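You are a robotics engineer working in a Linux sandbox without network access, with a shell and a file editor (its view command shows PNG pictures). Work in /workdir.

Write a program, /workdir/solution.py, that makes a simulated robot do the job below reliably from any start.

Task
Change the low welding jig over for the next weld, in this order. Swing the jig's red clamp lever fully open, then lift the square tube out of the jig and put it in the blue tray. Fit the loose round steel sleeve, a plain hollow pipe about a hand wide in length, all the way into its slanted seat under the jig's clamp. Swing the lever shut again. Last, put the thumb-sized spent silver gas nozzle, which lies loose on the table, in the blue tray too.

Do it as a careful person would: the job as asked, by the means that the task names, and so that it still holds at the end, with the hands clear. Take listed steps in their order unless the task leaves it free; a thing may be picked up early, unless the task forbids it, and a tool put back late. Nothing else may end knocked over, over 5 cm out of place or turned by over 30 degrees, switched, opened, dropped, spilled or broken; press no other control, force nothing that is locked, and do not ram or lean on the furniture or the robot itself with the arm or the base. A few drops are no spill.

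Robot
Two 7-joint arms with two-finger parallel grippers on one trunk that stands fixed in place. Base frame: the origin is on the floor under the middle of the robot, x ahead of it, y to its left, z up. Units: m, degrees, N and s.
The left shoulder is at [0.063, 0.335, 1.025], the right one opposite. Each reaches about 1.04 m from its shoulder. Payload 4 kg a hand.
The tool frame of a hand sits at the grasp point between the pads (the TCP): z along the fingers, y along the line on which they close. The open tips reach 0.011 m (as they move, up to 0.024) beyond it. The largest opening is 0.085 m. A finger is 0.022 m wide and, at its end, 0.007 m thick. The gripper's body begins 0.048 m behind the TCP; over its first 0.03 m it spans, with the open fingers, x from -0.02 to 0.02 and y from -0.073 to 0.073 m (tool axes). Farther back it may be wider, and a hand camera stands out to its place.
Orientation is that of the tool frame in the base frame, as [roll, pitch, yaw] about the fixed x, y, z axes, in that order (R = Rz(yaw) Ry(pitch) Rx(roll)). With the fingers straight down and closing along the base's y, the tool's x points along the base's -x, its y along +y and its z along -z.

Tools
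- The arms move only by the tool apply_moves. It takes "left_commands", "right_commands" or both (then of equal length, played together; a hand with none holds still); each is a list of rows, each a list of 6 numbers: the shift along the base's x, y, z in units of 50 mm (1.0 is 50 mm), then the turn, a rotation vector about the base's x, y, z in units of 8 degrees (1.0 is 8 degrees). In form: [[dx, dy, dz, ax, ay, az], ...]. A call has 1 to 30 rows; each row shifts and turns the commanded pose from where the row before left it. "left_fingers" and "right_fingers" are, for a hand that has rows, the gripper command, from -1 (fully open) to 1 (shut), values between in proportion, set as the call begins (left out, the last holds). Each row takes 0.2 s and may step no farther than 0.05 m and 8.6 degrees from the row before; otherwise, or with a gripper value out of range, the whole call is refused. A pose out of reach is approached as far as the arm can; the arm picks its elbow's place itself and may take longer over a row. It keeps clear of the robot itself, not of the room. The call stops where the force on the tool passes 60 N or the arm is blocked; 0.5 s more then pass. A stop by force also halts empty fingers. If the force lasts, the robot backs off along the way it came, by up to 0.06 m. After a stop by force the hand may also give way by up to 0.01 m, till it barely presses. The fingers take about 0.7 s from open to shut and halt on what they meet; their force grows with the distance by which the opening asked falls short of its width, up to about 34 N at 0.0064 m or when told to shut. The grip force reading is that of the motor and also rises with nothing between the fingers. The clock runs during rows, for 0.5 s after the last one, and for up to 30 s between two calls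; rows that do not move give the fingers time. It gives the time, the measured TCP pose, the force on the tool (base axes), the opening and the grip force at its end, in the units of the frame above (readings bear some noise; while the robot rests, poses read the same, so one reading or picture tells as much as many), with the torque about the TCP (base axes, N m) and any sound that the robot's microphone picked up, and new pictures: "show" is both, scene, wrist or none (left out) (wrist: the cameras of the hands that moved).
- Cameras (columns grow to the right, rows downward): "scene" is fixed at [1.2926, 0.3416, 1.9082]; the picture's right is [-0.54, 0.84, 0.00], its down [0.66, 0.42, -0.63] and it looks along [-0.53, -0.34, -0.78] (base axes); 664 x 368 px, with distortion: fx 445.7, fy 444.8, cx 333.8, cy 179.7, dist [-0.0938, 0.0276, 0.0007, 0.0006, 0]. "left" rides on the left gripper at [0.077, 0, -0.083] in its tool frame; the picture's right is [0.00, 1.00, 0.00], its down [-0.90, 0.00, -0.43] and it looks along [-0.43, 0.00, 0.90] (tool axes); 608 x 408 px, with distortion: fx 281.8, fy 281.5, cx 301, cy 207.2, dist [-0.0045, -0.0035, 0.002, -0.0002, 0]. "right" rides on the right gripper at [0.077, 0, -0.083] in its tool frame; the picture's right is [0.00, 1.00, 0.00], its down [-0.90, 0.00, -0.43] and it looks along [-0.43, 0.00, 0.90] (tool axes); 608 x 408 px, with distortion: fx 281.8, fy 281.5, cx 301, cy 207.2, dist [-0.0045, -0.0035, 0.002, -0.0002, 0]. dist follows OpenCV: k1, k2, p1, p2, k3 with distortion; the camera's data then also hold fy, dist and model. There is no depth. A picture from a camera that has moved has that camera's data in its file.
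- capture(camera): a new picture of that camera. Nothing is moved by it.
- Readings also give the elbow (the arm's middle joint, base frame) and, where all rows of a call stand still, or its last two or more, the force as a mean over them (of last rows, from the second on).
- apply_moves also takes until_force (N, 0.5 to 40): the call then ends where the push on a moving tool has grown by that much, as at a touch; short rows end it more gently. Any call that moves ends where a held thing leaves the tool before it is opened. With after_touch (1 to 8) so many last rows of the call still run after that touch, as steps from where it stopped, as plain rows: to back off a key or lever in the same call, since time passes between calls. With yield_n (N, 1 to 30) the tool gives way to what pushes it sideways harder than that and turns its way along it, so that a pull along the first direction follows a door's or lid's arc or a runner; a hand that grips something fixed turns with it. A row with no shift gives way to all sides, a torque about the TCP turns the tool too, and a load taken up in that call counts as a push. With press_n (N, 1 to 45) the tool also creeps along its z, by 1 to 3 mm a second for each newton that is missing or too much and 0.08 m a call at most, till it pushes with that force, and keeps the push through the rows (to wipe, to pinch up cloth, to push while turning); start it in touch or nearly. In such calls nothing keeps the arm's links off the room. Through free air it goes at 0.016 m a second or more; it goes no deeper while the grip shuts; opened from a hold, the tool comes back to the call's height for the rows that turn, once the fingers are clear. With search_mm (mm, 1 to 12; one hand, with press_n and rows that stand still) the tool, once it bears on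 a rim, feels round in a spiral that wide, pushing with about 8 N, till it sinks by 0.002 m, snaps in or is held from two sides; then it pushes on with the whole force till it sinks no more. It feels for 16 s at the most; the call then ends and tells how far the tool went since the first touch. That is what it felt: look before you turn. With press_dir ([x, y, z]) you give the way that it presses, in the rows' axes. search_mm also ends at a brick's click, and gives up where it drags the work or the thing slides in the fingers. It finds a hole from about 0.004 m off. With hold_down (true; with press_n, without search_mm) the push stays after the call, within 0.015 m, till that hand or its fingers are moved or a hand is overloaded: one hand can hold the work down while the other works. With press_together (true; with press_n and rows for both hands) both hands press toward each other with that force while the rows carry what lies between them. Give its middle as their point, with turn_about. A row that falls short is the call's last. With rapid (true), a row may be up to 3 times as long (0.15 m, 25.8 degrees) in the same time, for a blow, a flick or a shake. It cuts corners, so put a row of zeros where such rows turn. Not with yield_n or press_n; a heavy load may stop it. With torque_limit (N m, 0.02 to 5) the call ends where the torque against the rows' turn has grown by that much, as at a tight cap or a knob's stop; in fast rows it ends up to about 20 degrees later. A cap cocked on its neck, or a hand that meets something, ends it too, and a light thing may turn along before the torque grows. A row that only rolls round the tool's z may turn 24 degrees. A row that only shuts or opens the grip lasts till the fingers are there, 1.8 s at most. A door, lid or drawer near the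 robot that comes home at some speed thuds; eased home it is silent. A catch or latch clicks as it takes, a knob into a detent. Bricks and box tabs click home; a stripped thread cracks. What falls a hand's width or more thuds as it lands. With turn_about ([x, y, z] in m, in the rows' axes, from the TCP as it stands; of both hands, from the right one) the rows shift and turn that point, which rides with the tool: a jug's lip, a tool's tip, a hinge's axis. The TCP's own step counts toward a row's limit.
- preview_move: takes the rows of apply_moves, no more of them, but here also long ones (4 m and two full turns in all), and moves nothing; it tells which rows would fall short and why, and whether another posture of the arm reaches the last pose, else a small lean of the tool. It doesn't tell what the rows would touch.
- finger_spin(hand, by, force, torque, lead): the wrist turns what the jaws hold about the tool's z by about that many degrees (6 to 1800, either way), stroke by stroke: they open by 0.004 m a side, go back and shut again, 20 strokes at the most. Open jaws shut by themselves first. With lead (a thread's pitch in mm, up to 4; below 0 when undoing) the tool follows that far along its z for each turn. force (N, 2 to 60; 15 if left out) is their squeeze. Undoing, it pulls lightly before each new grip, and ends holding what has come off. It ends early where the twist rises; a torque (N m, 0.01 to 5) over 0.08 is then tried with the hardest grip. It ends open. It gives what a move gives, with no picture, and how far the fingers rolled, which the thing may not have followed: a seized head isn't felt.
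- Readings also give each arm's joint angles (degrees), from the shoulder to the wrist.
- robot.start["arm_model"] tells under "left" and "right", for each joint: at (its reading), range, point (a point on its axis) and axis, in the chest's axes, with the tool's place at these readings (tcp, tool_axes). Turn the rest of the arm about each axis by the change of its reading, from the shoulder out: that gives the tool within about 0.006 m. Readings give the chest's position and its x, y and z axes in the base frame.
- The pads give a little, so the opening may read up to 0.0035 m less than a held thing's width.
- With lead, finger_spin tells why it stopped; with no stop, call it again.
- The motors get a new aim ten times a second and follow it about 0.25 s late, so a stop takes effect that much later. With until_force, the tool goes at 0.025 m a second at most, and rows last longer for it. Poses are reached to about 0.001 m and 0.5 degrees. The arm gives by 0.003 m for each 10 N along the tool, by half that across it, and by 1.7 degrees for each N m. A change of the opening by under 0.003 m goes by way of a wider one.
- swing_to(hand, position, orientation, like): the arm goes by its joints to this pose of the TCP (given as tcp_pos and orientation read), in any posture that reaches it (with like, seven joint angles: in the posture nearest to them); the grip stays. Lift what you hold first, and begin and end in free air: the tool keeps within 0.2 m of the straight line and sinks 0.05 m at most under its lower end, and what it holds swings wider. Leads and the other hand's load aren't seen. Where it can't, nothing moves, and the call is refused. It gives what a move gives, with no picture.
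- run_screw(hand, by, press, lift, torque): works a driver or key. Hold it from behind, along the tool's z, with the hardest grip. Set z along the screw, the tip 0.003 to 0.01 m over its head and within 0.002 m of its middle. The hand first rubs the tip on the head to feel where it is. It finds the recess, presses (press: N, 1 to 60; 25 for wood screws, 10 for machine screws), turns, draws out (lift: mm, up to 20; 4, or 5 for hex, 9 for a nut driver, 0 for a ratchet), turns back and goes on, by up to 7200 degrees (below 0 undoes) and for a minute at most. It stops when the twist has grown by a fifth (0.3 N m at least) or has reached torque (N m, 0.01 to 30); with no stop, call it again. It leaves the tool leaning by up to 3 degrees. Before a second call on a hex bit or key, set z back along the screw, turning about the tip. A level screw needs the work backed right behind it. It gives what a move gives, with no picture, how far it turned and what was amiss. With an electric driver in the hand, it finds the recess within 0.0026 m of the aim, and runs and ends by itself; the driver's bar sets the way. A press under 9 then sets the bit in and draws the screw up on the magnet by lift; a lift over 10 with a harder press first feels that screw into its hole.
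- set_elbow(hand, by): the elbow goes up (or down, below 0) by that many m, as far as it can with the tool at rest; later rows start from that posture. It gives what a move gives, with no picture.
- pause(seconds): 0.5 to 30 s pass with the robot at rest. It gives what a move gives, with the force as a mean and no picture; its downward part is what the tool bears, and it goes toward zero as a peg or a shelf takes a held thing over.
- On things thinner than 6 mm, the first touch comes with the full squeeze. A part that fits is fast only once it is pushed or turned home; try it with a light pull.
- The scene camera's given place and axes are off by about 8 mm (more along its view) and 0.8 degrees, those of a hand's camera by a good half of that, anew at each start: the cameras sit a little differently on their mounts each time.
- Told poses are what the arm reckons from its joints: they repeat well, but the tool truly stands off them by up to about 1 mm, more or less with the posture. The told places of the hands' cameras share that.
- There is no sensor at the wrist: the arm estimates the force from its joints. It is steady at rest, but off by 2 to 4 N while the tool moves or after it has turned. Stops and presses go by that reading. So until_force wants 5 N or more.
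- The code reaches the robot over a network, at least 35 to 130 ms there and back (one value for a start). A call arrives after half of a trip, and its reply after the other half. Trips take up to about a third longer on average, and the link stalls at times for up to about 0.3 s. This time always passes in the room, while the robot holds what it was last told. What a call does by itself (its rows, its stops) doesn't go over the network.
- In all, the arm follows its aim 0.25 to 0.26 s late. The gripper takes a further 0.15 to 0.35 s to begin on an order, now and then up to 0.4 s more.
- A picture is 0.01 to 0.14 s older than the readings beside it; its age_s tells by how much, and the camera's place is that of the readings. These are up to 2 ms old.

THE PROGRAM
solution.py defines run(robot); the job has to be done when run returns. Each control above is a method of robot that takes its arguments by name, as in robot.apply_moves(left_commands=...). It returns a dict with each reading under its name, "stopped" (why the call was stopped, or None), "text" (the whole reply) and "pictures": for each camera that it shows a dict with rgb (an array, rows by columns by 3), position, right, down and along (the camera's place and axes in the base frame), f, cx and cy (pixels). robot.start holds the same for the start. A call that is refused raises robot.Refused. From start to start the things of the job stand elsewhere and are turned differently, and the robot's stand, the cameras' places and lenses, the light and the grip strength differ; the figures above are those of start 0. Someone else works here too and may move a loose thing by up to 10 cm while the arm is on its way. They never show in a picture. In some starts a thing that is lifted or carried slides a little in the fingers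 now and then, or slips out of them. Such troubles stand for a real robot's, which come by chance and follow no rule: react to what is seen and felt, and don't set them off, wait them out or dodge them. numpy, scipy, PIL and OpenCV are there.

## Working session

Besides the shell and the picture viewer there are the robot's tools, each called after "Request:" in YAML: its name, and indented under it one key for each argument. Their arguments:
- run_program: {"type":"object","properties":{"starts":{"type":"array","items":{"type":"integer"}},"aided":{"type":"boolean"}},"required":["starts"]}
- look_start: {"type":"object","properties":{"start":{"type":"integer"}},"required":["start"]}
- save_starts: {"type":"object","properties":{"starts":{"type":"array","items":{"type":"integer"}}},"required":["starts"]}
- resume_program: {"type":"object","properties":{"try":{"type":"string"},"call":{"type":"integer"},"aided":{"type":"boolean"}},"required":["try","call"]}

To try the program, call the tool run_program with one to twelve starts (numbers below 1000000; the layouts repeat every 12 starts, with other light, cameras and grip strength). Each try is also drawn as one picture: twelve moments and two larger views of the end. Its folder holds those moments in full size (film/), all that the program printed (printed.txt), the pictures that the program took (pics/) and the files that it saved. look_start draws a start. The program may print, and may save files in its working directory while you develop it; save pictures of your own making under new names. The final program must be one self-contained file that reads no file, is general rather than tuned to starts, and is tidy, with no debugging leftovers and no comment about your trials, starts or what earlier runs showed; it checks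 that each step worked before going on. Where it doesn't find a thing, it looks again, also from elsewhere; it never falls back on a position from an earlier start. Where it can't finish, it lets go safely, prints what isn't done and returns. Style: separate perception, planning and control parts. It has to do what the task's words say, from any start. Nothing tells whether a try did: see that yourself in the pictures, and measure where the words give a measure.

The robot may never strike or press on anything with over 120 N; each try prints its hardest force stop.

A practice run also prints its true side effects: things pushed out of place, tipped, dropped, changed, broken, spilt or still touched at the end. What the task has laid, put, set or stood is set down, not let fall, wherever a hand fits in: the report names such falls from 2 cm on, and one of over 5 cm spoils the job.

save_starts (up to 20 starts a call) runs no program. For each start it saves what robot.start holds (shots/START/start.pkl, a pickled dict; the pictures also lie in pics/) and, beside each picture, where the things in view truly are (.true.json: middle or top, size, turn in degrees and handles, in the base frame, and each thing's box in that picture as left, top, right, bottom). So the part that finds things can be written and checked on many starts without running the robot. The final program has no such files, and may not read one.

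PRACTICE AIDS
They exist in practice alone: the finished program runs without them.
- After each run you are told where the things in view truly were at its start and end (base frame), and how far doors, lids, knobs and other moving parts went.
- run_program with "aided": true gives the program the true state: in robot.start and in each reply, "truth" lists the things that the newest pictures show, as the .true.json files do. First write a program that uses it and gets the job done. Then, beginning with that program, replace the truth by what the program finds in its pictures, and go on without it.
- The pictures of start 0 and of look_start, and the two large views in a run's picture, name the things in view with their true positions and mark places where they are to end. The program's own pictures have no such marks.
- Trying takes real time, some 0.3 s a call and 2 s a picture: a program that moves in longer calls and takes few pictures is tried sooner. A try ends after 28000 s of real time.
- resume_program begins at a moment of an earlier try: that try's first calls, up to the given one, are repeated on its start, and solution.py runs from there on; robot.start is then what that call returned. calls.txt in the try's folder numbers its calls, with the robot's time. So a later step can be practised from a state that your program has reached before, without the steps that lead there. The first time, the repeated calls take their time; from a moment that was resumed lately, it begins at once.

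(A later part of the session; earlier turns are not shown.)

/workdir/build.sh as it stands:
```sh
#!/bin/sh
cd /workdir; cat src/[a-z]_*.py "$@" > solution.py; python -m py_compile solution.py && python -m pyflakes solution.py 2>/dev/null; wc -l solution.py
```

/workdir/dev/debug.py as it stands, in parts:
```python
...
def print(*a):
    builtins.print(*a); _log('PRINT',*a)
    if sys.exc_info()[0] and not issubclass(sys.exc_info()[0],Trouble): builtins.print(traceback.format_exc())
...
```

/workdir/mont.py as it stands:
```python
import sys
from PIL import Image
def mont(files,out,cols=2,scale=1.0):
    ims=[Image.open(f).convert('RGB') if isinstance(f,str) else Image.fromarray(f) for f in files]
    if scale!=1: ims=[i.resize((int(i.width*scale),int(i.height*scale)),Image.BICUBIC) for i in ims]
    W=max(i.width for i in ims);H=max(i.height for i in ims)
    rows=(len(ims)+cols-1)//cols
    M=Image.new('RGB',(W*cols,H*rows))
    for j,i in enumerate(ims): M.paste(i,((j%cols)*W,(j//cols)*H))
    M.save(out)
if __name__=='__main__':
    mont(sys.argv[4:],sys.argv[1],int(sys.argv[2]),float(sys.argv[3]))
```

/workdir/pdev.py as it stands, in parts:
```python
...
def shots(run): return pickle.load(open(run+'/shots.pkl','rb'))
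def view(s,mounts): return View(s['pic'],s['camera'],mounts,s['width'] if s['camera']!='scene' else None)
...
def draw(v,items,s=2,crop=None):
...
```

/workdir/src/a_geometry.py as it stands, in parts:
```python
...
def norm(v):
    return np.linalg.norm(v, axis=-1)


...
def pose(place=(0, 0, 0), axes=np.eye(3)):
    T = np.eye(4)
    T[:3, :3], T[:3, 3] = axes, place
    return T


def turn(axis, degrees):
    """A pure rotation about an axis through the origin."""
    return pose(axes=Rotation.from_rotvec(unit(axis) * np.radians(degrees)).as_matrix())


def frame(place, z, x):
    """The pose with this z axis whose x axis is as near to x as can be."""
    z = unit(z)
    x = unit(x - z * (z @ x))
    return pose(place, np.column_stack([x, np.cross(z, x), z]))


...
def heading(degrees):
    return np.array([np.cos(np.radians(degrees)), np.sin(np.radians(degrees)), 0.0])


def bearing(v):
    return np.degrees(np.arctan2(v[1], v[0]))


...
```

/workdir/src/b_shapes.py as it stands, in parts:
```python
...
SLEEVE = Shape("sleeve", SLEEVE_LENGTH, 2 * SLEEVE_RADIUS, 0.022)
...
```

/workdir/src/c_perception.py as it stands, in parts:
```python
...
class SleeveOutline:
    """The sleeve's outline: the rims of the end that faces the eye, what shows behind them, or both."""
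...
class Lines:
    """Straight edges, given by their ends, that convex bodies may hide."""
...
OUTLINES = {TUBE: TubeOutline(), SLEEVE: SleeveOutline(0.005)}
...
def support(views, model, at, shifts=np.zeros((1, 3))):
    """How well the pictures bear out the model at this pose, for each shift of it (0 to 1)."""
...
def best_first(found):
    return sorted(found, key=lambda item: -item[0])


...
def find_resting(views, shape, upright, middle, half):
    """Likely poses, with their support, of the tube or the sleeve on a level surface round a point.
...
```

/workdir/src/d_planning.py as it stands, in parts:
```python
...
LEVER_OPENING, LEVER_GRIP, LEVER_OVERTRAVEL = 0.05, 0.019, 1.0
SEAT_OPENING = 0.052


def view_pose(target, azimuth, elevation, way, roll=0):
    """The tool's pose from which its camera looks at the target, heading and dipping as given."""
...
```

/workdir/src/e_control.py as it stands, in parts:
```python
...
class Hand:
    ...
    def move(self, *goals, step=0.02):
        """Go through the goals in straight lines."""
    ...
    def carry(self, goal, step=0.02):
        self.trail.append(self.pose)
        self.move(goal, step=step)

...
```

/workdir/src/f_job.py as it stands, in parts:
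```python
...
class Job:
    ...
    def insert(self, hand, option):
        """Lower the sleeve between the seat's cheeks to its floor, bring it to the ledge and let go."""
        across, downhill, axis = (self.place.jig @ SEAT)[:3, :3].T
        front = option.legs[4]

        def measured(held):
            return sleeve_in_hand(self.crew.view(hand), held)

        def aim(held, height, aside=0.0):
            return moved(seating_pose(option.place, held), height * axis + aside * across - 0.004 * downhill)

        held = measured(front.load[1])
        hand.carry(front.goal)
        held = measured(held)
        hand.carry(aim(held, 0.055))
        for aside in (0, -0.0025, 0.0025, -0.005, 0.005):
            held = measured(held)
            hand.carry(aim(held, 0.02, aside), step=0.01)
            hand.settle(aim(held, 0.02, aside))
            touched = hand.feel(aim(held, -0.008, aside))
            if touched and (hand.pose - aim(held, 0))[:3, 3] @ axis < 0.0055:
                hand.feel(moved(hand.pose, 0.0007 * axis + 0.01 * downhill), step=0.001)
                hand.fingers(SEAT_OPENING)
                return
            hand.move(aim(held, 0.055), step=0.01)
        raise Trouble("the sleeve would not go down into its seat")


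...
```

```bash
cd /workdir && cat sim.py | head -30 && cat > ly.py <<'E'
from pdev import *
import re
def mounts_of(run):
    l=[l for l in open(run+'/log.txt') if '= survey_jig' in l][0]
    v=[float(x) for x in re.findall(r'-?\d+\.\d+',l)]
    jig=pose(v[:3])@turn(Z,v[6]); M={}
    for name,w in zip(re.findall(r"'(left|right)'",l),(v[7:14],v[14:21])):
        M[name]=frame(w[:3],np.array(w[3:6]),heading(w[6]))
    return jig,M
if __name__=='__main__':
    ims=[]
    for run,ks,near in (('runs/009_start1',(22,23,24,25,26,27,31,32),(0.4456,0.1219)),('runs/009_start2',(25,26,27,31,37,39),(0.74,-0.065))):
        S=shots(run); jig,M=mounts_of(run)
        for k in ks:
            v=view(S[k],M); f=best_first(find_resting([v],SLEEVE,False,np.r_[near,jig[2,3]],0.03))
            s,at=f[0]; print(run,k,round(s,2),np.round(at[:3,3],3),round(bearing(at[:3,2])),[round(support([v],SleeveOutline(0.003,rims=a,rest=not a),at)[0],2) for a in(True,False)],round(norm(v.at[:3,3]-at[:3,3]),2))
            ims.append(np.hstack([draw(v,[(Lines([(0*Z,0.001*Z)],0.0005),at)],3,150),draw(v,[(OUTLINES[SLEEVE],at)],3,150)]))
    mont(ims,'viz/m.png',3,1)
E
python ly.py
```

```text
import pickle,json,glob,sys,time
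import numpy as np
np.set_printoptions(precision=4,suppress=True,linewidth=170)
def src(*parts):
    g={'__name__':'__main__'}
    for f in sorted(glob.glob('/workdir/src/[a-z]_*.py')):
        if f.split('/')[-1][0] in parts: exec(compile(open(f).read(),f,'exec'),g)
    return g
def start(s): return pickle.load(open(f'/workdir/shots/{s}/start.pkl','rb'))
def truth(s):
    T={}
    for c in ['scene','left','right']:
        for t in json.load(open(f'/workdir/shots/{s}/pics/000_{c}.true.json'))['things']: T.setdefault(t['name'],t)
    return T
runs/009_start1 22 0.41 [0.457 0.116 0.722] 65 [np.float64(0.35), np.float64(0.44)] 0.38
runs/009_start1 23 0.43 [0.446 0.118 0.722] 71 [np.float64(0.45), np.float64(0.39)] 0.44
runs/009_start1 24 0.39 [0.447 0.118 0.722] 71 [np.float64(0.42), np.float64(0.33)] 0.45
runs/009_start1 25 0.46 [0.444 0.12  0.722] 72 [np.float64(0.1), np.float64(0.54)] 0.37
runs/009_start1 26 0.36 [0.447 0.118 0.722] 71 [np.float64(0.36), np.float64(0.33)] 0.45
runs/009_start1 27 0.59 [0.445 0.119 0.722] 71 [np.float64(0.03), np.float64(0.71)] 0.34
runs/009_start1 31 0.5 [0.446 0.121 0.722] 72 [np.float64(0.02), np.float64(0.59)] 0.36
runs/009_start1 32 0.37 [0.447 0.117 0.722] 71 [np.float64(0.39), np.float64(0.36)] 0.45Traceback (most recent call last):
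  File "/workdir/ly.py", line 16, in <module>
    s,at=f[0]; print(run,k,round(s,2),np.round(at[:3,3],3),round(bearing(at[:3,2])),[round(support([v],SleeveOutline(0.003,rims=a,rest=not a),at)[0],2) for a in(True,False)],round(norm(v.at[:3,3]-at[:3,3]),2))
         ~^^^
IndexError: list index out of range
```

View /workdir/viz/m.png

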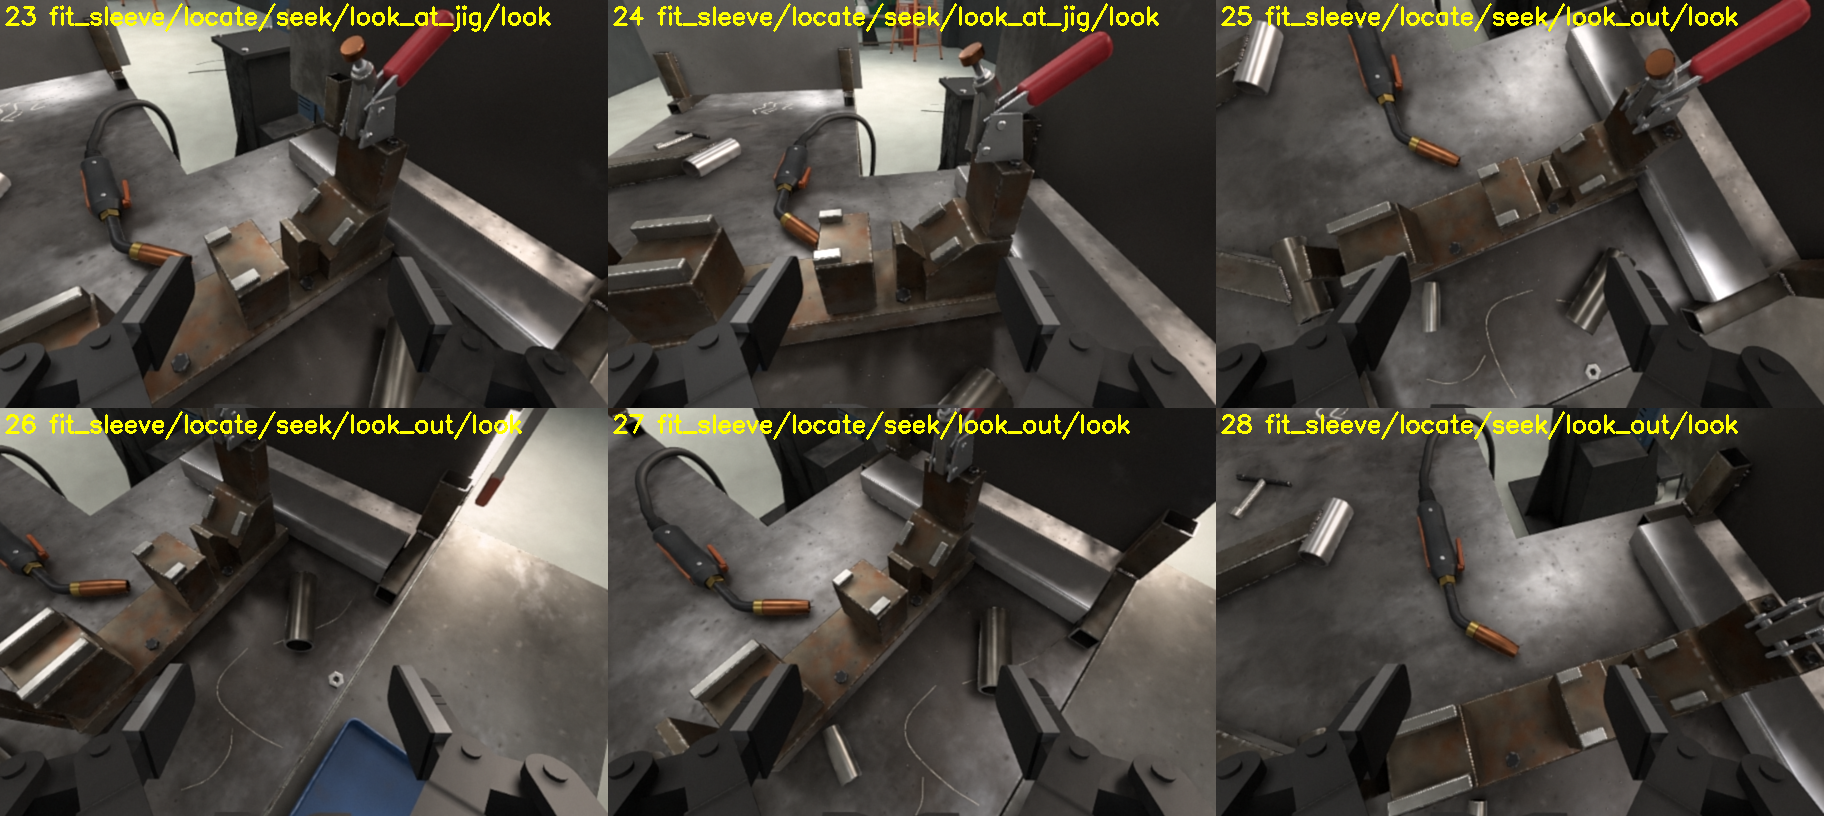

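```bash
cd /workdir && sed -i 's/jig\[2,3\]\],0.03))/jig[2,3]],0.06)); f=[x for x in f if norm(x[1][:2,3]-near)<0.06] or f/' ly.py && python ly.py
```

```text
runs/009_start1 22 0.41 [0.457 0.116 0.722] 65 [np.float64(0.35), np.float64(0.44)] 0.38
runs/009_start1 23 0.43 [0.446 0.118 0.722] 71 [np.float64(0.45), np.float64(0.39)] 0.44
runs/009_start1 24 0.39 [0.447 0.118 0.722] 71 [np.float64(0.42), np.float64(0.33)] 0.45
runs/009_start1 25 0.46 [0.444 0.12  0.722] 72 [np.float64(0.1), np.float64(0.54)] 0.37
runs/009_start1 26 0.36 [0.447 0.118 0.722] 71 [np.float64(0.36), np.float64(0.33)] 0.45
runs/009_start1 27 0.59 [0.445 0.119 0.722] 71 [np.float64(0.03), np.float64(0.71)] 0.34
runs/009_start1 31 0.5 [0.446 0.121 0.722] 72 [np.float64(0.02), np.float64(0.59)] 0.36
runs/009_start1 32 0.37 [0.447 0.117 0.722] 71 [np.float64(0.39), np.float64(0.36)] 0.45
runs/009_start2 25 0.24 [ 0.739 -0.035  0.724] 123 [np.float64(0.0), np.float64(0.29)] 0.37
runs/009_start2 26 0.32 [ 0.746 -0.068  0.724] 115 [np.float64(0.4), np.float64(0.25)] 0.37
runs/009_start2 27 0.23 [ 0.729 -0.035  0.724] 122 [np.float64(0.01), np.float64(0.36)] 0.35
runs/009_start2 31 0.3 [ 0.747 -0.068  0.724] 117 [np.float64(0.39), np.float64(0.24)] 0.39
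runs/009_start2 37 0.51 [ 0.746 -0.065  0.724] 122 [np.float64(0.03), np.float64(0.6)] 0.47
runs/009_start2 39 0.43 [ 0.748 -0.067  0.724] 122 [np.float64(0.48), np.float64(0.39)] 0.38
```

View /workdir/viz/m.png

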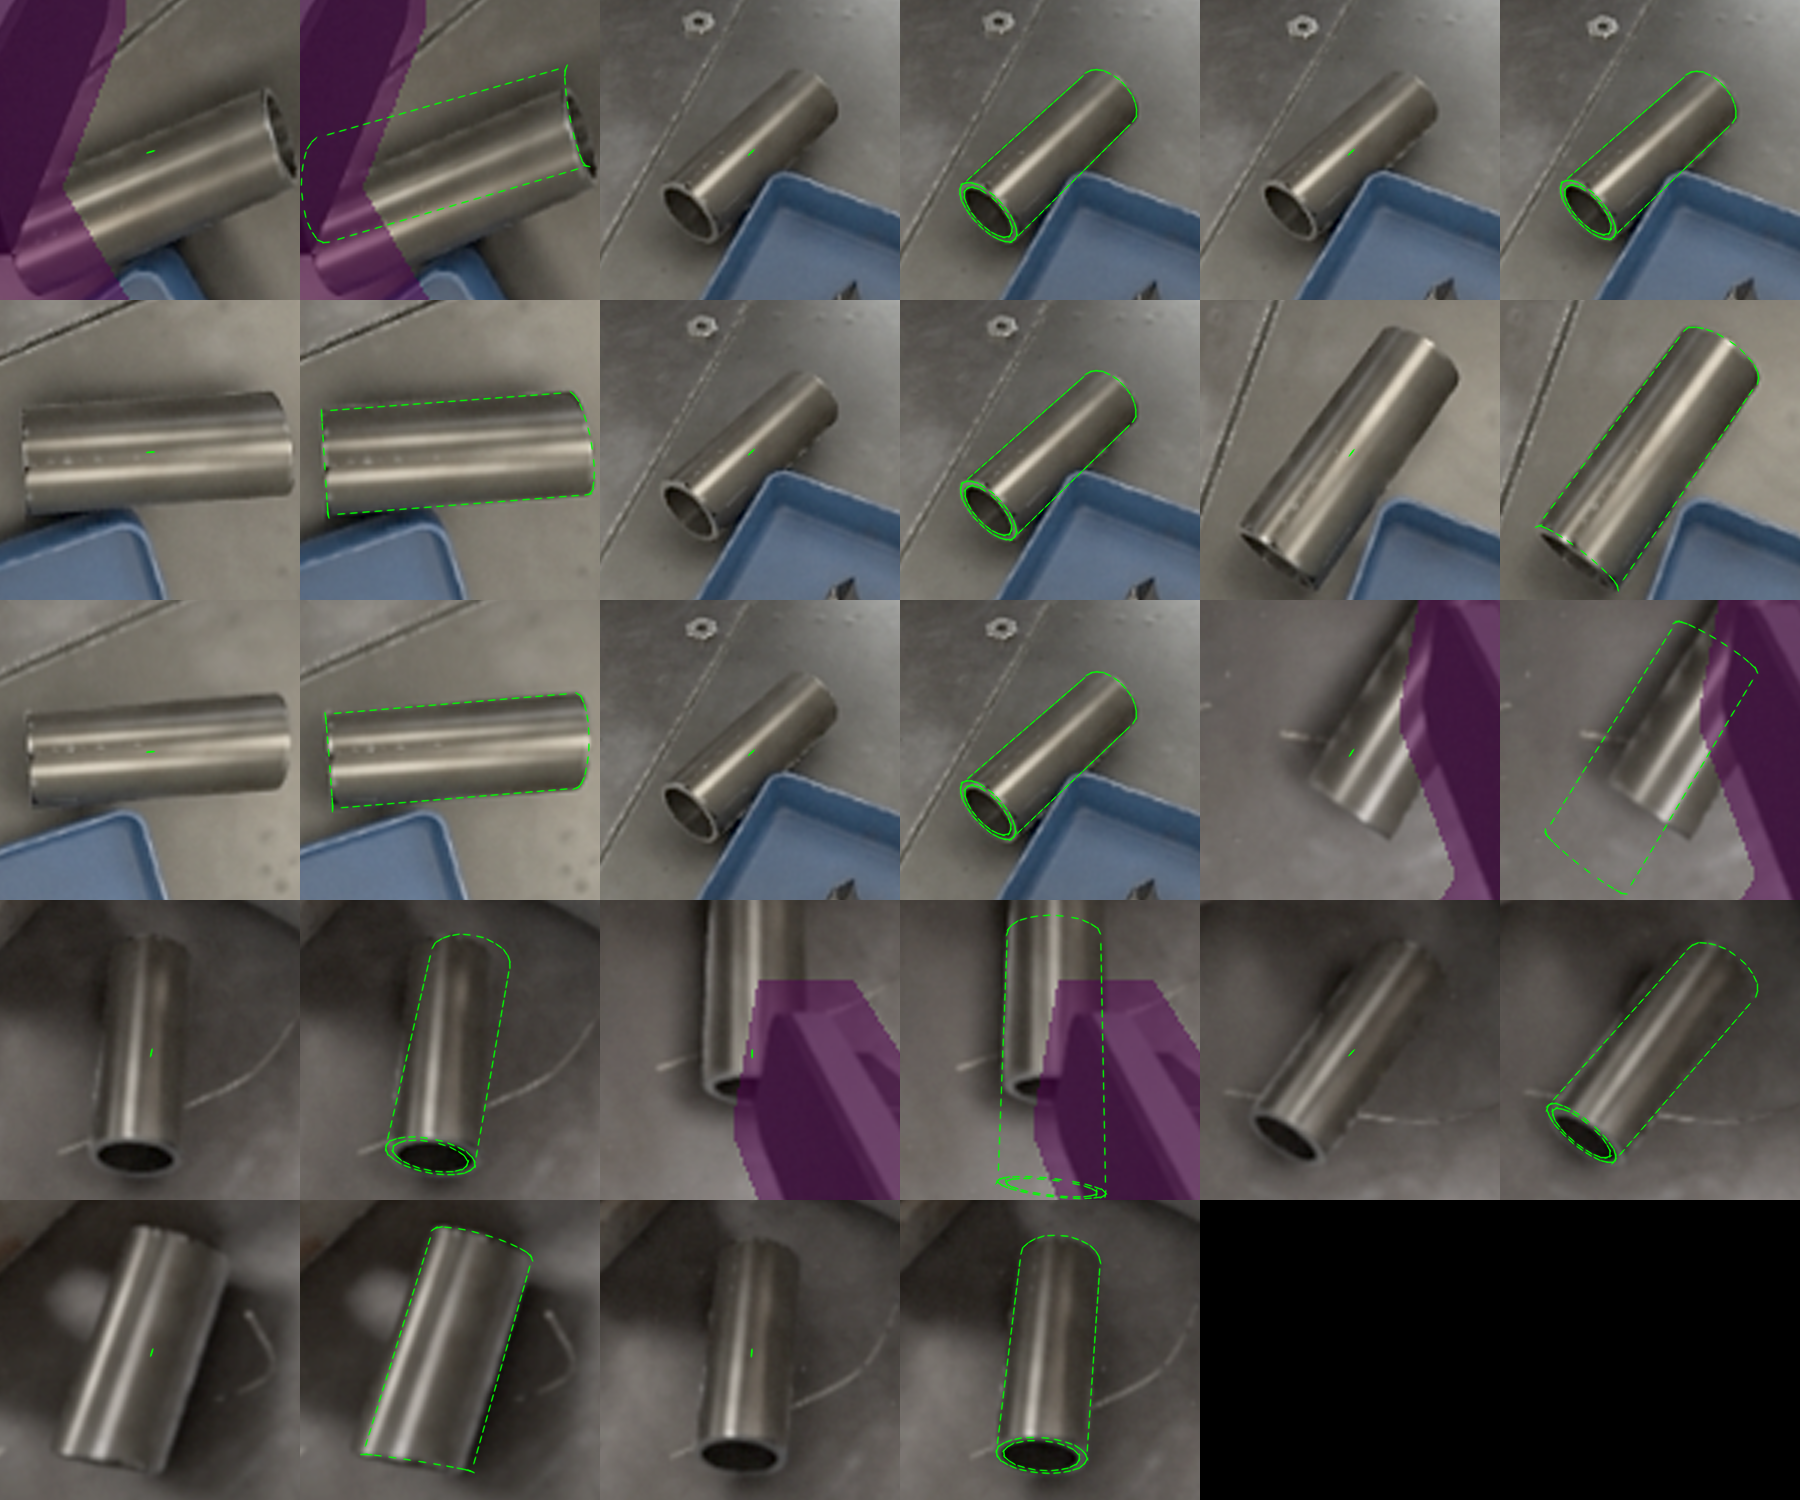

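```bash
cd /workdir && python - <<'E'
p='src/f_job.py'; s=open(p).read()
s=s.replace("for aside in (0, -0.0025, 0.0025, -0.005, 0.005):","for aside in SEAT_AIMS:")
s=s.replace("        hand.carry(aim(held, 0.055))\n","        hand.carry(aim(held, 0.055, SEAT_AIMS[0]))\n")
s=s.replace("            hand.move(aim(held, 0.055), step=0.01)","            hand.move(aim(held, 0.055, aside), step=0.01)")
s=s.replace("def aim(held, height, aside=0.0):","def aim(held, height, aside):").replace("aim(held, 0))[:3, 3]","aim(held, 0, aside))[:3, 3]")
open(p,'w').write(s)
p='src/d_planning.py'; s=open(p).read()
s=s.replace("SEAT_OPENING = 0.052\n","""SEAT_OPENING = 0.052
# The cheeks leave the sleeve 1.5 mm to either side; these aims across the seat are tried in turn.
SEAT_AIMS = np.array([-1, -2.5, 0.5, -1.7, -0.3, -4, 2, -5.5, 3.5]) / 1000
""")
open(p,'w').write(s)
E
./build.sh dev/debug.py
```

```text
1907 solution.py
```

Request:
run_program:
  starts: [1008,2017,3026,4035,15004,26009,137010,248011,359012,470013,681022,992015]

```text
start 1008: the program ran to its end; ended at 357 s after 158 calls; force stops 0; side effects: none; picture: runs/010_start1008/film.png
truly, at the start (base frame, m): jig clamp lever middle [0.936, -0.172, 0.947], turned to -0.0 degrees (shut 0.0, open 55.0); square tube middle [0.936, 0.01, 0.817], turned -90.0 degrees; tube tray middle [0.56, 0.12, 0.72], turned -90.0 degrees; round sleeve middle [0.504, -0.376, 0.755], turned 29.0 degrees; sleeve seat top [0.936, -0.139, 0.786], turned -90.0 degrees; spent gas nozzle middle [0.858, 0.085, 0.715], turned -109.0 degrees; nut middle [0.714, -0.068, 0.709], turned -80.0 degrees
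truly, at the end (base frame, m): jig clamp lever middle [0.936, -0.173, 0.947], turned to 1.1 degrees (shut 0.0, open 55.0); square tube middle [0.509, 0.117, 0.729], turned -89.0 degrees; tube tray middle [0.56, 0.12, 0.72], turned -90.0 degrees; round sleeve middle [0.935, -0.105, 0.823], turned 90.0 degrees; sleeve seat top [0.936, -0.139, 0.786], turned -90.0 degrees; spent gas nozzle middle [0.605, 0.117, 0.719], turned -109.0 degrees
truly, parts that move: jig clamp lever turns from 0 (shut) to 55 (open) degrees: -0 at the start, -0 to 55 on the way, 1.1 at the end; jig clamp arm turns from -1 (shut) to 97 (open) degrees: 0 at the start, -0.2 to 95 on the way, -0.2 at the end; torch trigger turns from 0 (shut) to 8 (open) degrees: -0 at the start, -0 to -0 on the way, -0 at the end; side clamp lever turns from 0 (shut) to 110 (open) degrees: -0 at the start, -0 to -0 on the way, -0 at the end; side clamp ram slides from -1 (shut) to 51 (open) mm: -0 at the start, -0 to -0 on the way, -0 at the end
The jig is changed over.

start 2017: the program ran to its end; ended at 372 s after 159 calls; force stops 0; side effects: none; picture: runs/010_start2017/film.png
truly, at the start (base frame, m): jig clamp lever middle [0.736, -0.072, 0.947], turned to -0.0 degrees (shut 0.0, open 55.0); square tube middle [0.736, 0.11, 0.817], turned -90.0 degrees; tube tray middle [0.324, 0.304, 0.72], turned -95.0 degrees; round sleeve middle [0.439, -0.273, 0.755], turned -22.0 degrees; sleeve seat top [0.736, -0.039, 0.786], turned -90.0 degrees; spent gas nozzle middle [0.658, 0.185, 0.715], turned -109.0 degrees
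truly, at the end (base frame, m): jig clamp lever middle [0.736, -0.072, 0.947], turned to -0.0 degrees (shut 0.0, open 55.0); square tube middle [0.369, 0.299, 0.729], turned -95.0 degrees; tube tray middle [0.324, 0.304, 0.72], turned -95.0 degrees; round sleeve middle [0.736, -0.005, 0.823], turned 19.0 degrees; sleeve seat top [0.736, -0.039, 0.786], turned -90.0 degrees; spent gas nozzle middle [0.28, 0.375, 0.719], turned -151.0 degrees
truly, parts that move: jig clamp lever turns from 0 (shut) to 55 (open) degrees: -0 at the start, -0 to 55 on the way, -0 at the end; jig clamp arm turns from -1 (shut) to 97 (open) degrees: 0 at the start, 0 to 95 on the way, -0 at the end; torch trigger turns from 0 (shut) to 8 (open) degrees: -0 at the start, -0 to -0 on the way, -0 at the end; side clamp lever turns from 0 (shut) to 110 (open) degrees: -0 at the start, -0 to -0 on the way, -0 at the end; side clamp ram slides from -1 (shut) to 51 (open) mm: -0 at the start, -0 to -0 on the way, -0 at the end
The jig is changed over.

start 3026: the program ran to its end; ended at 365 s after 168 calls; force stops 0; side effects: none; picture: runs/010_start3026/film.png
truly, at the start (base frame, m): jig clamp lever middle [0.886, -0.122, 0.947], turned to -0.0 degrees (shut 0.0, open 55.0); square tube middle [0.886, 0.06, 0.817], turned -90.0 degrees; tube tray middle [0.51, 0.17, 0.72], turned -90.0 degrees; round sleeve middle [0.592, -0.074, 0.755], turned -102.0 degrees; sleeve seat top [0.886, -0.089, 0.786], turned -90.0 degrees; spent gas nozzle middle [0.808, 0.135, 0.715], turned -109.0 degrees
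truly, at the end (base frame, m): jig clamp lever middle [0.886, -0.122, 0.947], turned to 0.0 degrees (shut 0.0, open 55.0); square tube middle [0.466, 0.17, 0.729], turned -90.0 degrees; tube tray middle [0.51, 0.17, 0.72], turned -90.0 degrees; round sleeve middle [0.885, -0.055, 0.822], turned -90.0 degrees; sleeve seat top [0.886, -0.089, 0.786], turned -90.0 degrees; spent gas nozzle middle [0.561, 0.169, 0.719], turned -108.0 degrees
truly, parts that move: jig clamp lever turns from 0 (shut) to 55 (open) degrees: -0 at the start, -0 to 55 on the way, 0 at the end; jig clamp arm turns from -1 (shut) to 97 (open) degrees: 0 at the start, 0 to 95 on the way, -0 at the end; torch trigger turns from 0 (shut) to 8 (open) degrees: -0 at the start, -0 to -0 on the way, -0 at the end; side clamp ram slides from -1 (shut) to 51 (open) mm: -0 at the start, -0 to -0 on the way, -0 at the end
The jig is changed over.

start 4035: the program ran to its end; ended at 368 s after 166 calls; force stops 0; side effects: none; picture: runs/010_start4035/film.png
truly, at the start (base frame, m): jig clamp lever middle [0.886, -0.122, 0.947], turned to -0.0 degrees (shut 0.0, open 55.0); square tube middle [0.886, 0.06, 0.817], turned -90.0 degrees; tube tray middle [0.484, 0.205, 0.72], turned -95.0 degrees; round sleeve middle [0.482, -0.193, 0.755], turned 37.0 degrees; sleeve seat top [0.886, -0.089, 0.786], turned -90.0 degrees; spent gas nozzle middle [0.808, 0.135, 0.715], turned -109.0 degrees
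truly, at the end (base frame, m): jig clamp lever middle [0.886, -0.122, 0.947], turned to -0.0 degrees (shut 0.0, open 55.0); square tube middle [0.433, 0.211, 0.729], turned -95.0 degrees; tube tray middle [0.484, 0.205, 0.72], turned -95.0 degrees; round sleeve middle [0.886, -0.055, 0.823], turned 121.0 degrees; sleeve seat top [0.886, -0.089, 0.786], turned -90.0 degrees; spent gas nozzle middle [0.53, 0.202, 0.719], turned -108.0 degrees
truly, parts that move: jig clamp lever turns from 0 (shut) to 55 (open) degrees: -0 at the start, -0 to 55 on the way, -0 at the end; jig clamp arm turns from -1 (shut) to 97 (open) degrees: 0 at the start, 0 to 95 on the way, -0 at the end; torch trigger turns from 0 (shut) to 8 (open) degrees: -0 at the start, -0 to -0 on the way, -0 at the end; side clamp lever turns from 0 (shut) to 110 (open) degrees: -0 at the start, -0 to -0 on the way, -0 at the end; side clamp ram slides from -1 (shut) to 51 (open) mm: -0 at the start, -0 to -0 on the way, -0 at the end
The jig is changed over.

start 15004: the program ran to its end; ended at 380 s after 162 calls; force stops 0; side effects: none; picture: runs/010_start15004/film.png
truly, at the start (base frame, m): jig clamp lever middle [0.836, -0.072, 0.947], turned to -0.0 degrees (shut 0.0, open 55.0); square tube middle [0.836, 0.111, 0.817], turned -90.0 degrees; tube tray middle [0.439, 0.198, 0.72], turned 82.0 degrees; round sleeve middle [0.452, -0.057, 0.755], turned 117.0 degrees; sleeve seat top [0.836, -0.039, 0.786], turned -90.0 degrees; spent gas nozzle middle [0.758, 0.185, 0.715], turned -109.0 degrees
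truly, at the end (base frame, m): jig clamp lever middle [0.836, -0.072, 0.947], turned to -0.0 degrees (shut 0.0, open 55.0); square tube middle [0.489, 0.19, 0.729], turned -99.0 degrees; tube tray middle [0.439, 0.198, 0.72], turned 82.0 degrees; round sleeve middle [0.836, -0.005, 0.823], turned 105.0 degrees; sleeve seat top [0.836, -0.039, 0.786], turned -90.0 degrees; spent gas nozzle middle [0.384, 0.135, 0.719], turned -64.0 degrees
truly, parts that move: jig clamp lever turns from 0 (shut) to 55 (open) degrees: -0 at the start, -0 to 55 on the way, -0 at the end; jig clamp arm turns from -1 (shut) to 97 (open) degrees: 0 at the start, 0 to 95 on the way, -0 at the end; side clamp lever turns from 0 (shut) to 110 (open) degrees: -0 at the start, -0 to -0 on the way, -0 at the end; torch trigger turns from 0 (shut) to 8 (open) degrees: -0 at the start, -0 to -0 on the way, -0 at the end; side clamp ram slides from -1 (shut) to 51 (open) mm: -0 at the start, -0 to -0 on the way, -0 at the end
The jig is changed over.

start 26009: the program ran to its end; ended at 360 s after 171 calls; force stops 0; side effects: none; picture: runs/010_start26009/film.png
truly, at the start (base frame, m): jig clamp lever middle [0.886, -0.172, 0.947], turned to -0.0 degrees (shut 0.0, open 55.0); square tube middle [0.886, 0.011, 0.817], turned -90.0 degrees; tube tray middle [0.51, 0.12, 0.72], turned -90.0 degrees; round sleeve middle [0.417, -0.329, 0.755], turned 5.0 degrees; sleeve seat top [0.886, -0.139, 0.786], turned -90.0 degrees; spent gas nozzle middle [0.808, 0.085, 0.715], turned -109.0 degrees
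truly, at the end (base frame, m): jig clamp lever middle [0.886, -0.172, 0.947], turned to -0.0 degrees (shut 0.0, open 55.0); square tube middle [0.465, 0.12, 0.729], turned -90.0 degrees; tube tray middle [0.51, 0.12, 0.72], turned -90.0 degrees; round sleeve middle [0.886, -0.105, 0.823], turned 52.0 degrees; sleeve seat top [0.886, -0.139, 0.786], turned -90.0 degrees; spent gas nozzle middle [0.56, 0.119, 0.719], turned -109.0 degrees
truly, parts that move: jig clamp lever turns from 0 (shut) to 55 (open) degrees: -0 at the start, -0 to 55 on the way, -0 at the end; jig clamp arm turns from -1 (shut) to 97 (open) degrees: 0 at the start, 0 to 95 on the way, -0 at the end; torch trigger turns from 0 (shut) to 8 (open) degrees: -0 at the start, -0 to -0 on the way, -0 at the end; side clamp ram slides from -1 (shut) to 51 (open) mm: -0 at the start, -0 to -0 on the way, -0 at the end; side clamp lever turns from 0 (shut) to 110 (open) degrees: -0 at the start, -0 to -0 on the way, -0 at the end
The jig is changed over.

start 137010: the program ran to its end; ended at 353 s after 167 calls; force stops 0; side effects: none; picture: runs/010_start137010/film.png
truly, at the start (base frame, m): jig clamp lever middle [0.836, -0.172, 0.947], turned to -0.0 degrees (shut 0.0, open 55.0); square tube middle [0.836, 0.01, 0.817], turned -90.0 degrees; tube tray middle [0.46, 0.12, 0.72], turned -90.0 degrees; round sleeve middle [0.565, -0.256, 0.755], turned 62.0 degrees; sleeve seat top [0.836, -0.139, 0.786], turned -90.0 degrees; spent gas nozzle middle [0.758, 0.085, 0.715], turned -109.0 degrees
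truly, at the end (base frame, m): jig clamp lever middle [0.836, -0.172, 0.947], turned to 0.0 degrees (shut 0.0, open 55.0); square tube middle [0.412, 0.122, 0.729], turned -90.0 degrees; tube tray middle [0.46, 0.12, 0.72], turned -90.0 degrees; round sleeve middle [0.837, -0.105, 0.823], turned 116.0 degrees; sleeve seat top [0.836, -0.139, 0.786], turned -90.0 degrees; spent gas nozzle middle [0.507, 0.12, 0.719], turned -108.0 degrees
truly, parts that move: jig clamp lever turns from 0 (shut) to 55 (open) degrees: -0 at the start, -0 to 55 on the way, 0 at the end; jig clamp arm turns from -1 (shut) to 97 (open) degrees: 0 at the start, 0 to 95 on the way, -0 at the end; torch trigger turns from 0 (shut) to 8 (open) degrees: -0 at the start, -0 to -0 on the way, -0 at the end; side clamp lever turns from 0 (shut) to 110 (open) degrees: -0 at the start, -0 to -0 on the way, -0 at the end; side clamp ram slides from -1 (shut) to 51 (open) mm: -0 at the start, -0 to -0 on the way, -0 at the end
The jig is changed over.

start 248011: the program ran to its end; ended at 371 s after 161 calls; force stops 0; side effects: none; picture: runs/010_start248011/film.png
truly, at the start (base frame, m): jig clamp lever middle [0.836, -0.122, 0.947], turned to -0.0 degrees (shut 0.0, open 55.0); square tube middle [0.836, 0.06, 0.817], turned -90.0 degrees; tube tray middle [0.458, 0.258, 0.72], turned 93.0 degrees; round sleeve middle [0.474, -0.048, 0.755], turned -27.0 degrees; sleeve seat top [0.836, -0.089, 0.786], turned -90.0 degrees; spent gas nozzle middle [0.758, 0.135, 0.715], turned -109.0 degrees
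truly, at the end (base frame, m): jig clamp lever middle [0.836, -0.122, 0.947], turned to -0.0 degrees (shut 0.0, open 55.0); square tube middle [0.51, 0.258, 0.729], turned -88.0 degrees; tube tray middle [0.458, 0.258, 0.72], turned 93.0 degrees; round sleeve middle [0.837, -0.055, 0.823], turned -33.0 degrees; sleeve seat top [0.836, -0.089, 0.786], turned -90.0 degrees; spent gas nozzle middle [0.414, 0.254, 0.719], turned -153.0 degrees
truly, parts that move: jig clamp lever turns from 0 (shut) to 55 (open) degrees: -0 at the start, -0 to 55 on the way, -0 at the end; jig clamp arm turns from -1 (shut) to 97 (open) degrees: 0 at the start, 0 to 95 on the way, -0 at the end; side clamp lever turns from 0 (shut) to 110 (open) degrees: -0 at the start, -0 to -0 on the way, -0 at the end; torch trigger turns from 0 (shut) to 8 (open) degrees: -0 at the start, -0 to -0 on the way, -0 at the end; side clamp ram slides from -1 (shut) to 51 (open) mm: -0 at the start, -0 to -0 on the way, -0 at the end
The jig is changed over.

start 359012: the program ran to its end; ended at 405 s after 173 calls; force stops 0; side effects: none; picture: runs/010_start359012/film.png
truly, at the start (base frame, m): jig clamp lever middle [0.736, -0.072, 0.947], turned to -0.0 degrees (shut 0.0, open 55.0); square tube middle [0.736, 0.11, 0.817], turned -90.0 degrees; tube tray middle [0.317, 0.292, 0.72], turned -92.0 degrees; round sleeve middle [0.362, -0.255, 0.755], turned 46.0 degrees; sleeve seat top [0.736, -0.039, 0.786], turned -90.0 degrees; spent gas nozzle middle [0.658, 0.185, 0.715], turned -109.0 degrees; right spatter screen middle [0.816, -0.214, 1.041], turned 180.0 degrees; jig clamp arm middle [0.736, -0.035, 0.873], turned to 0.0 degrees (shut -1.0, open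 97.0)
truly, at the end (base frame, m): jig clamp lever middle [0.736, -0.072, 0.947], turned to 0.0 degrees (shut 0.0, open 55.0); square tube middle [0.366, 0.29, 0.729], turned -92.0 degrees; tube tray middle [0.317, 0.292, 0.72], turned -92.0 degrees; round sleeve middle [0.736, -0.005, 0.823], turned 148.0 degrees; sleeve seat top [0.736, -0.039, 0.786], turned -90.0 degrees; spent gas nozzle middle [0.272, 0.361, 0.719], turned -153.0 degrees
truly, parts that move: jig clamp lever turns from 0 (shut) to 55 (open) degrees: -0 at the start, -0 to 55 on the way, 0 at the end; jig clamp arm turns from -1 (shut) to 97 (open) degrees: 0 at the start, -0.1 to 95 on the way, -0 at the end; upper clamp ram slides from -1 (shut) to 67 (open) mm: 0 at the start, 0 to 0 on the way, 0 at the end; side clamp ram slides from -1 (shut) to 51 (open) mm: -0 at the start, -0 to -0 on the way, -0 at the end; torch trigger turns from 0 (shut) to 8 (open) degrees: -0 at the start, -0 to -0 on the way, -0 at the end; side clamp lever turns from 0 (shut) to 110 (open) degrees: -0 at the start, -0 to -0 on the way, -0 at the end
Trouble with 'put the square tube in the tray': the square tube doesn't show in the tray
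The jig is changed over.

start 470013: the program ran to its end; ended at 365 s after 167 calls; force stops 0; side effects: none; picture: runs/010_start470013/film.png
truly, at the start (base frame, m): jig clamp lever middle [0.836, -0.172, 0.947], turned to -0.0 degrees (shut 0.0, open 55.0); square tube middle [0.836, 0.01, 0.817], turned -90.0 degrees; tube tray middle [0.46, 0.12, 0.72], turned -90.0 degrees; round sleeve middle [0.498, -0.309, 0.755], turned -46.0 degrees; sleeve seat top [0.836, -0.139, 0.786], turned -90.0 degrees; spent gas nozzle middle [0.758, 0.085, 0.715], turned -109.0 degrees
truly, at the end (base frame, m): jig clamp lever middle [0.836, -0.172, 0.947], turned to -0.0 degrees (shut 0.0, open 55.0); square tube middle [0.411, 0.118, 0.729], turned -91.0 degrees; tube tray middle [0.46, 0.12, 0.72], turned -90.0 degrees; round sleeve middle [0.836, -0.105, 0.823], turned 10.0 degrees; sleeve seat top [0.836, -0.139, 0.786], turned -90.0 degrees; spent gas nozzle middle [0.508, 0.116, 0.719], turned -108.0 degrees
truly, parts that move: jig clamp lever turns from 0 (shut) to 55 (open) degrees: -0 at the start, -0 to 55 on the way, -0 at the end; jig clamp arm turns from -1 (shut) to 97 (open) degrees: 0 at the start, 0 to 95 on the way, -0 at the end; torch trigger turns from 0 (shut) to 8 (open) degrees: -0 at the start, -0 to -0 on the way, -0 at the end; side clamp lever turns from 0 (shut) to 110 (open) degrees: -0 at the start, -0 to -0 on the way, -0 at the end; side clamp ram slides from -1 (shut) to 51 (open) mm: -0 at the start, -0 to -0 on the way, -0 at the end
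The jig is changed over.

start 681022: the program ran to its end; ended at 376 s after 165 calls; force stops 0; side effects: none; picture: runs/010_start681022/film.png
truly, at the start (base frame, m): jig clamp lever middle [0.836, -0.072, 0.947], turned to -0.0 degrees (shut 0.0, open 55.0); square tube middle [0.836, 0.11, 0.817], turned -90.0 degrees; tube tray middle [0.46, 0.22, 0.72], turned -90.0 degrees; round sleeve middle [0.451, -0.26, 0.755], turned -28.0 degrees; sleeve seat top [0.836, -0.039, 0.786], turned -90.0 degrees; spent gas nozzle middle [0.758, 0.185, 0.715], turned -109.0 degrees; nut middle [0.614, 0.032, 0.709], turned -80.0 degrees
truly, at the end (base frame, m): jig clamp lever middle [0.836, -0.072, 0.947], turned to 0.0 degrees (shut 0.0, open 55.0); square tube middle [0.507, 0.225, 0.729], turned -90.0 degrees; tube tray middle [0.46, 0.22, 0.72], turned -90.0 degrees; round sleeve middle [0.836, -0.005, 0.823], turned 39.0 degrees; sleeve seat top [0.836, -0.039, 0.786], turned -90.0 degrees; spent gas nozzle middle [0.412, 0.156, 0.719], turned -63.0 degrees
truly, parts that move: jig clamp lever turns from 0 (shut) to 55 (open) degrees: -0 at the start, -0 to 54.5 on the way, 0 at the end; jig clamp arm turns from -1 (shut) to 97 (open) degrees: 0 at the start, 0 to 93.1 on the way, -0 at the end; side clamp lever turns from 0 (shut) to 110 (open) degrees: -0 at the start, -0 to -0 on the way, -0 at the end; torch trigger turns from 0 (shut) to 8 (open) degrees: -0 at the start, -0 to -0 on the way, -0 at the end; side clamp ram slides from -1 (shut) to 51 (open) mm: -0 at the start, -0 to -0 on the way, -0 at the end
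The jig is changed over.

start 992015: the program ran to its end; ended at 367 s after 163 calls; force stops 0; side effects: none; picture: runs/010_start992015/film.png
truly, at the start (base frame, m): jig clamp lever middle [0.786, -0.222, 0.947], turned to -0.0 degrees (shut 0.0, open 55.0); square tube middle [0.786, -0.04, 0.817], turned -90.0 degrees; tube tray middle [0.382, 0.128, 0.72], turned -85.0 degrees; round sleeve middle [0.316, -0.252, 0.755], turned 120.0 degrees; sleeve seat top [0.786, -0.189, 0.786], turned -90.0 degrees; spent gas nozzle middle [0.708, 0.035, 0.715], turned -109.0 degrees; wire offcut middle [0.622, 0.032, 0.707], turned -90.0 degrees; jig clamp arm middle [0.786, -0.185, 0.873], turned to 0.0 degrees (shut -1.0, open 97.0); wire offcut middle [0.627, -0.051, 0.707], turned -90.0 degrees; nut middle [0.564, -0.118, 0.709], turned -80.0 degrees; welded bracket middle [0.677, 0.224, 0.725], turned -125.0 degrees
truly, at the end (base frame, m): jig clamp lever middle [0.786, -0.222, 0.947], turned to 0.0 degrees (shut 0.0, open 55.0); square tube middle [0.43, 0.13, 0.729], turned -85.0 degrees; tube tray middle [0.382, 0.128, 0.72], turned -85.0 degrees; round sleeve middle [0.785, -0.155, 0.823], turned -157.0 degrees; sleeve seat top [0.786, -0.189, 0.786], turned -90.0 degrees; spent gas nozzle middle [0.34, 0.051, 0.719], turned -63.0 degrees
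truly, parts that move: jig clamp lever turns from 0 (shut) to 55 (open) degrees: -0 at the start, -0 to 55 on the way, 0 at the end; jig clamp arm turns from -1 (shut) to 97 (open) degrees: 0 at the start, 0 to 95 on the way, -0 at the end; torch trigger turns from 0 (shut) to 8 (open) degrees: -0 at the start, -0 to -0 on the way, -0 at the end; side clamp lever turns from 0 (shut) to 110 (open) degrees: -0 at the start, -0 to -0 on the way, -0 at the end; side clamp ram slides from -1 (shut) to 51 (open) mm: -0 at the start, -0 to -0 on the way, -0 at the end
The jig is changed over.
```

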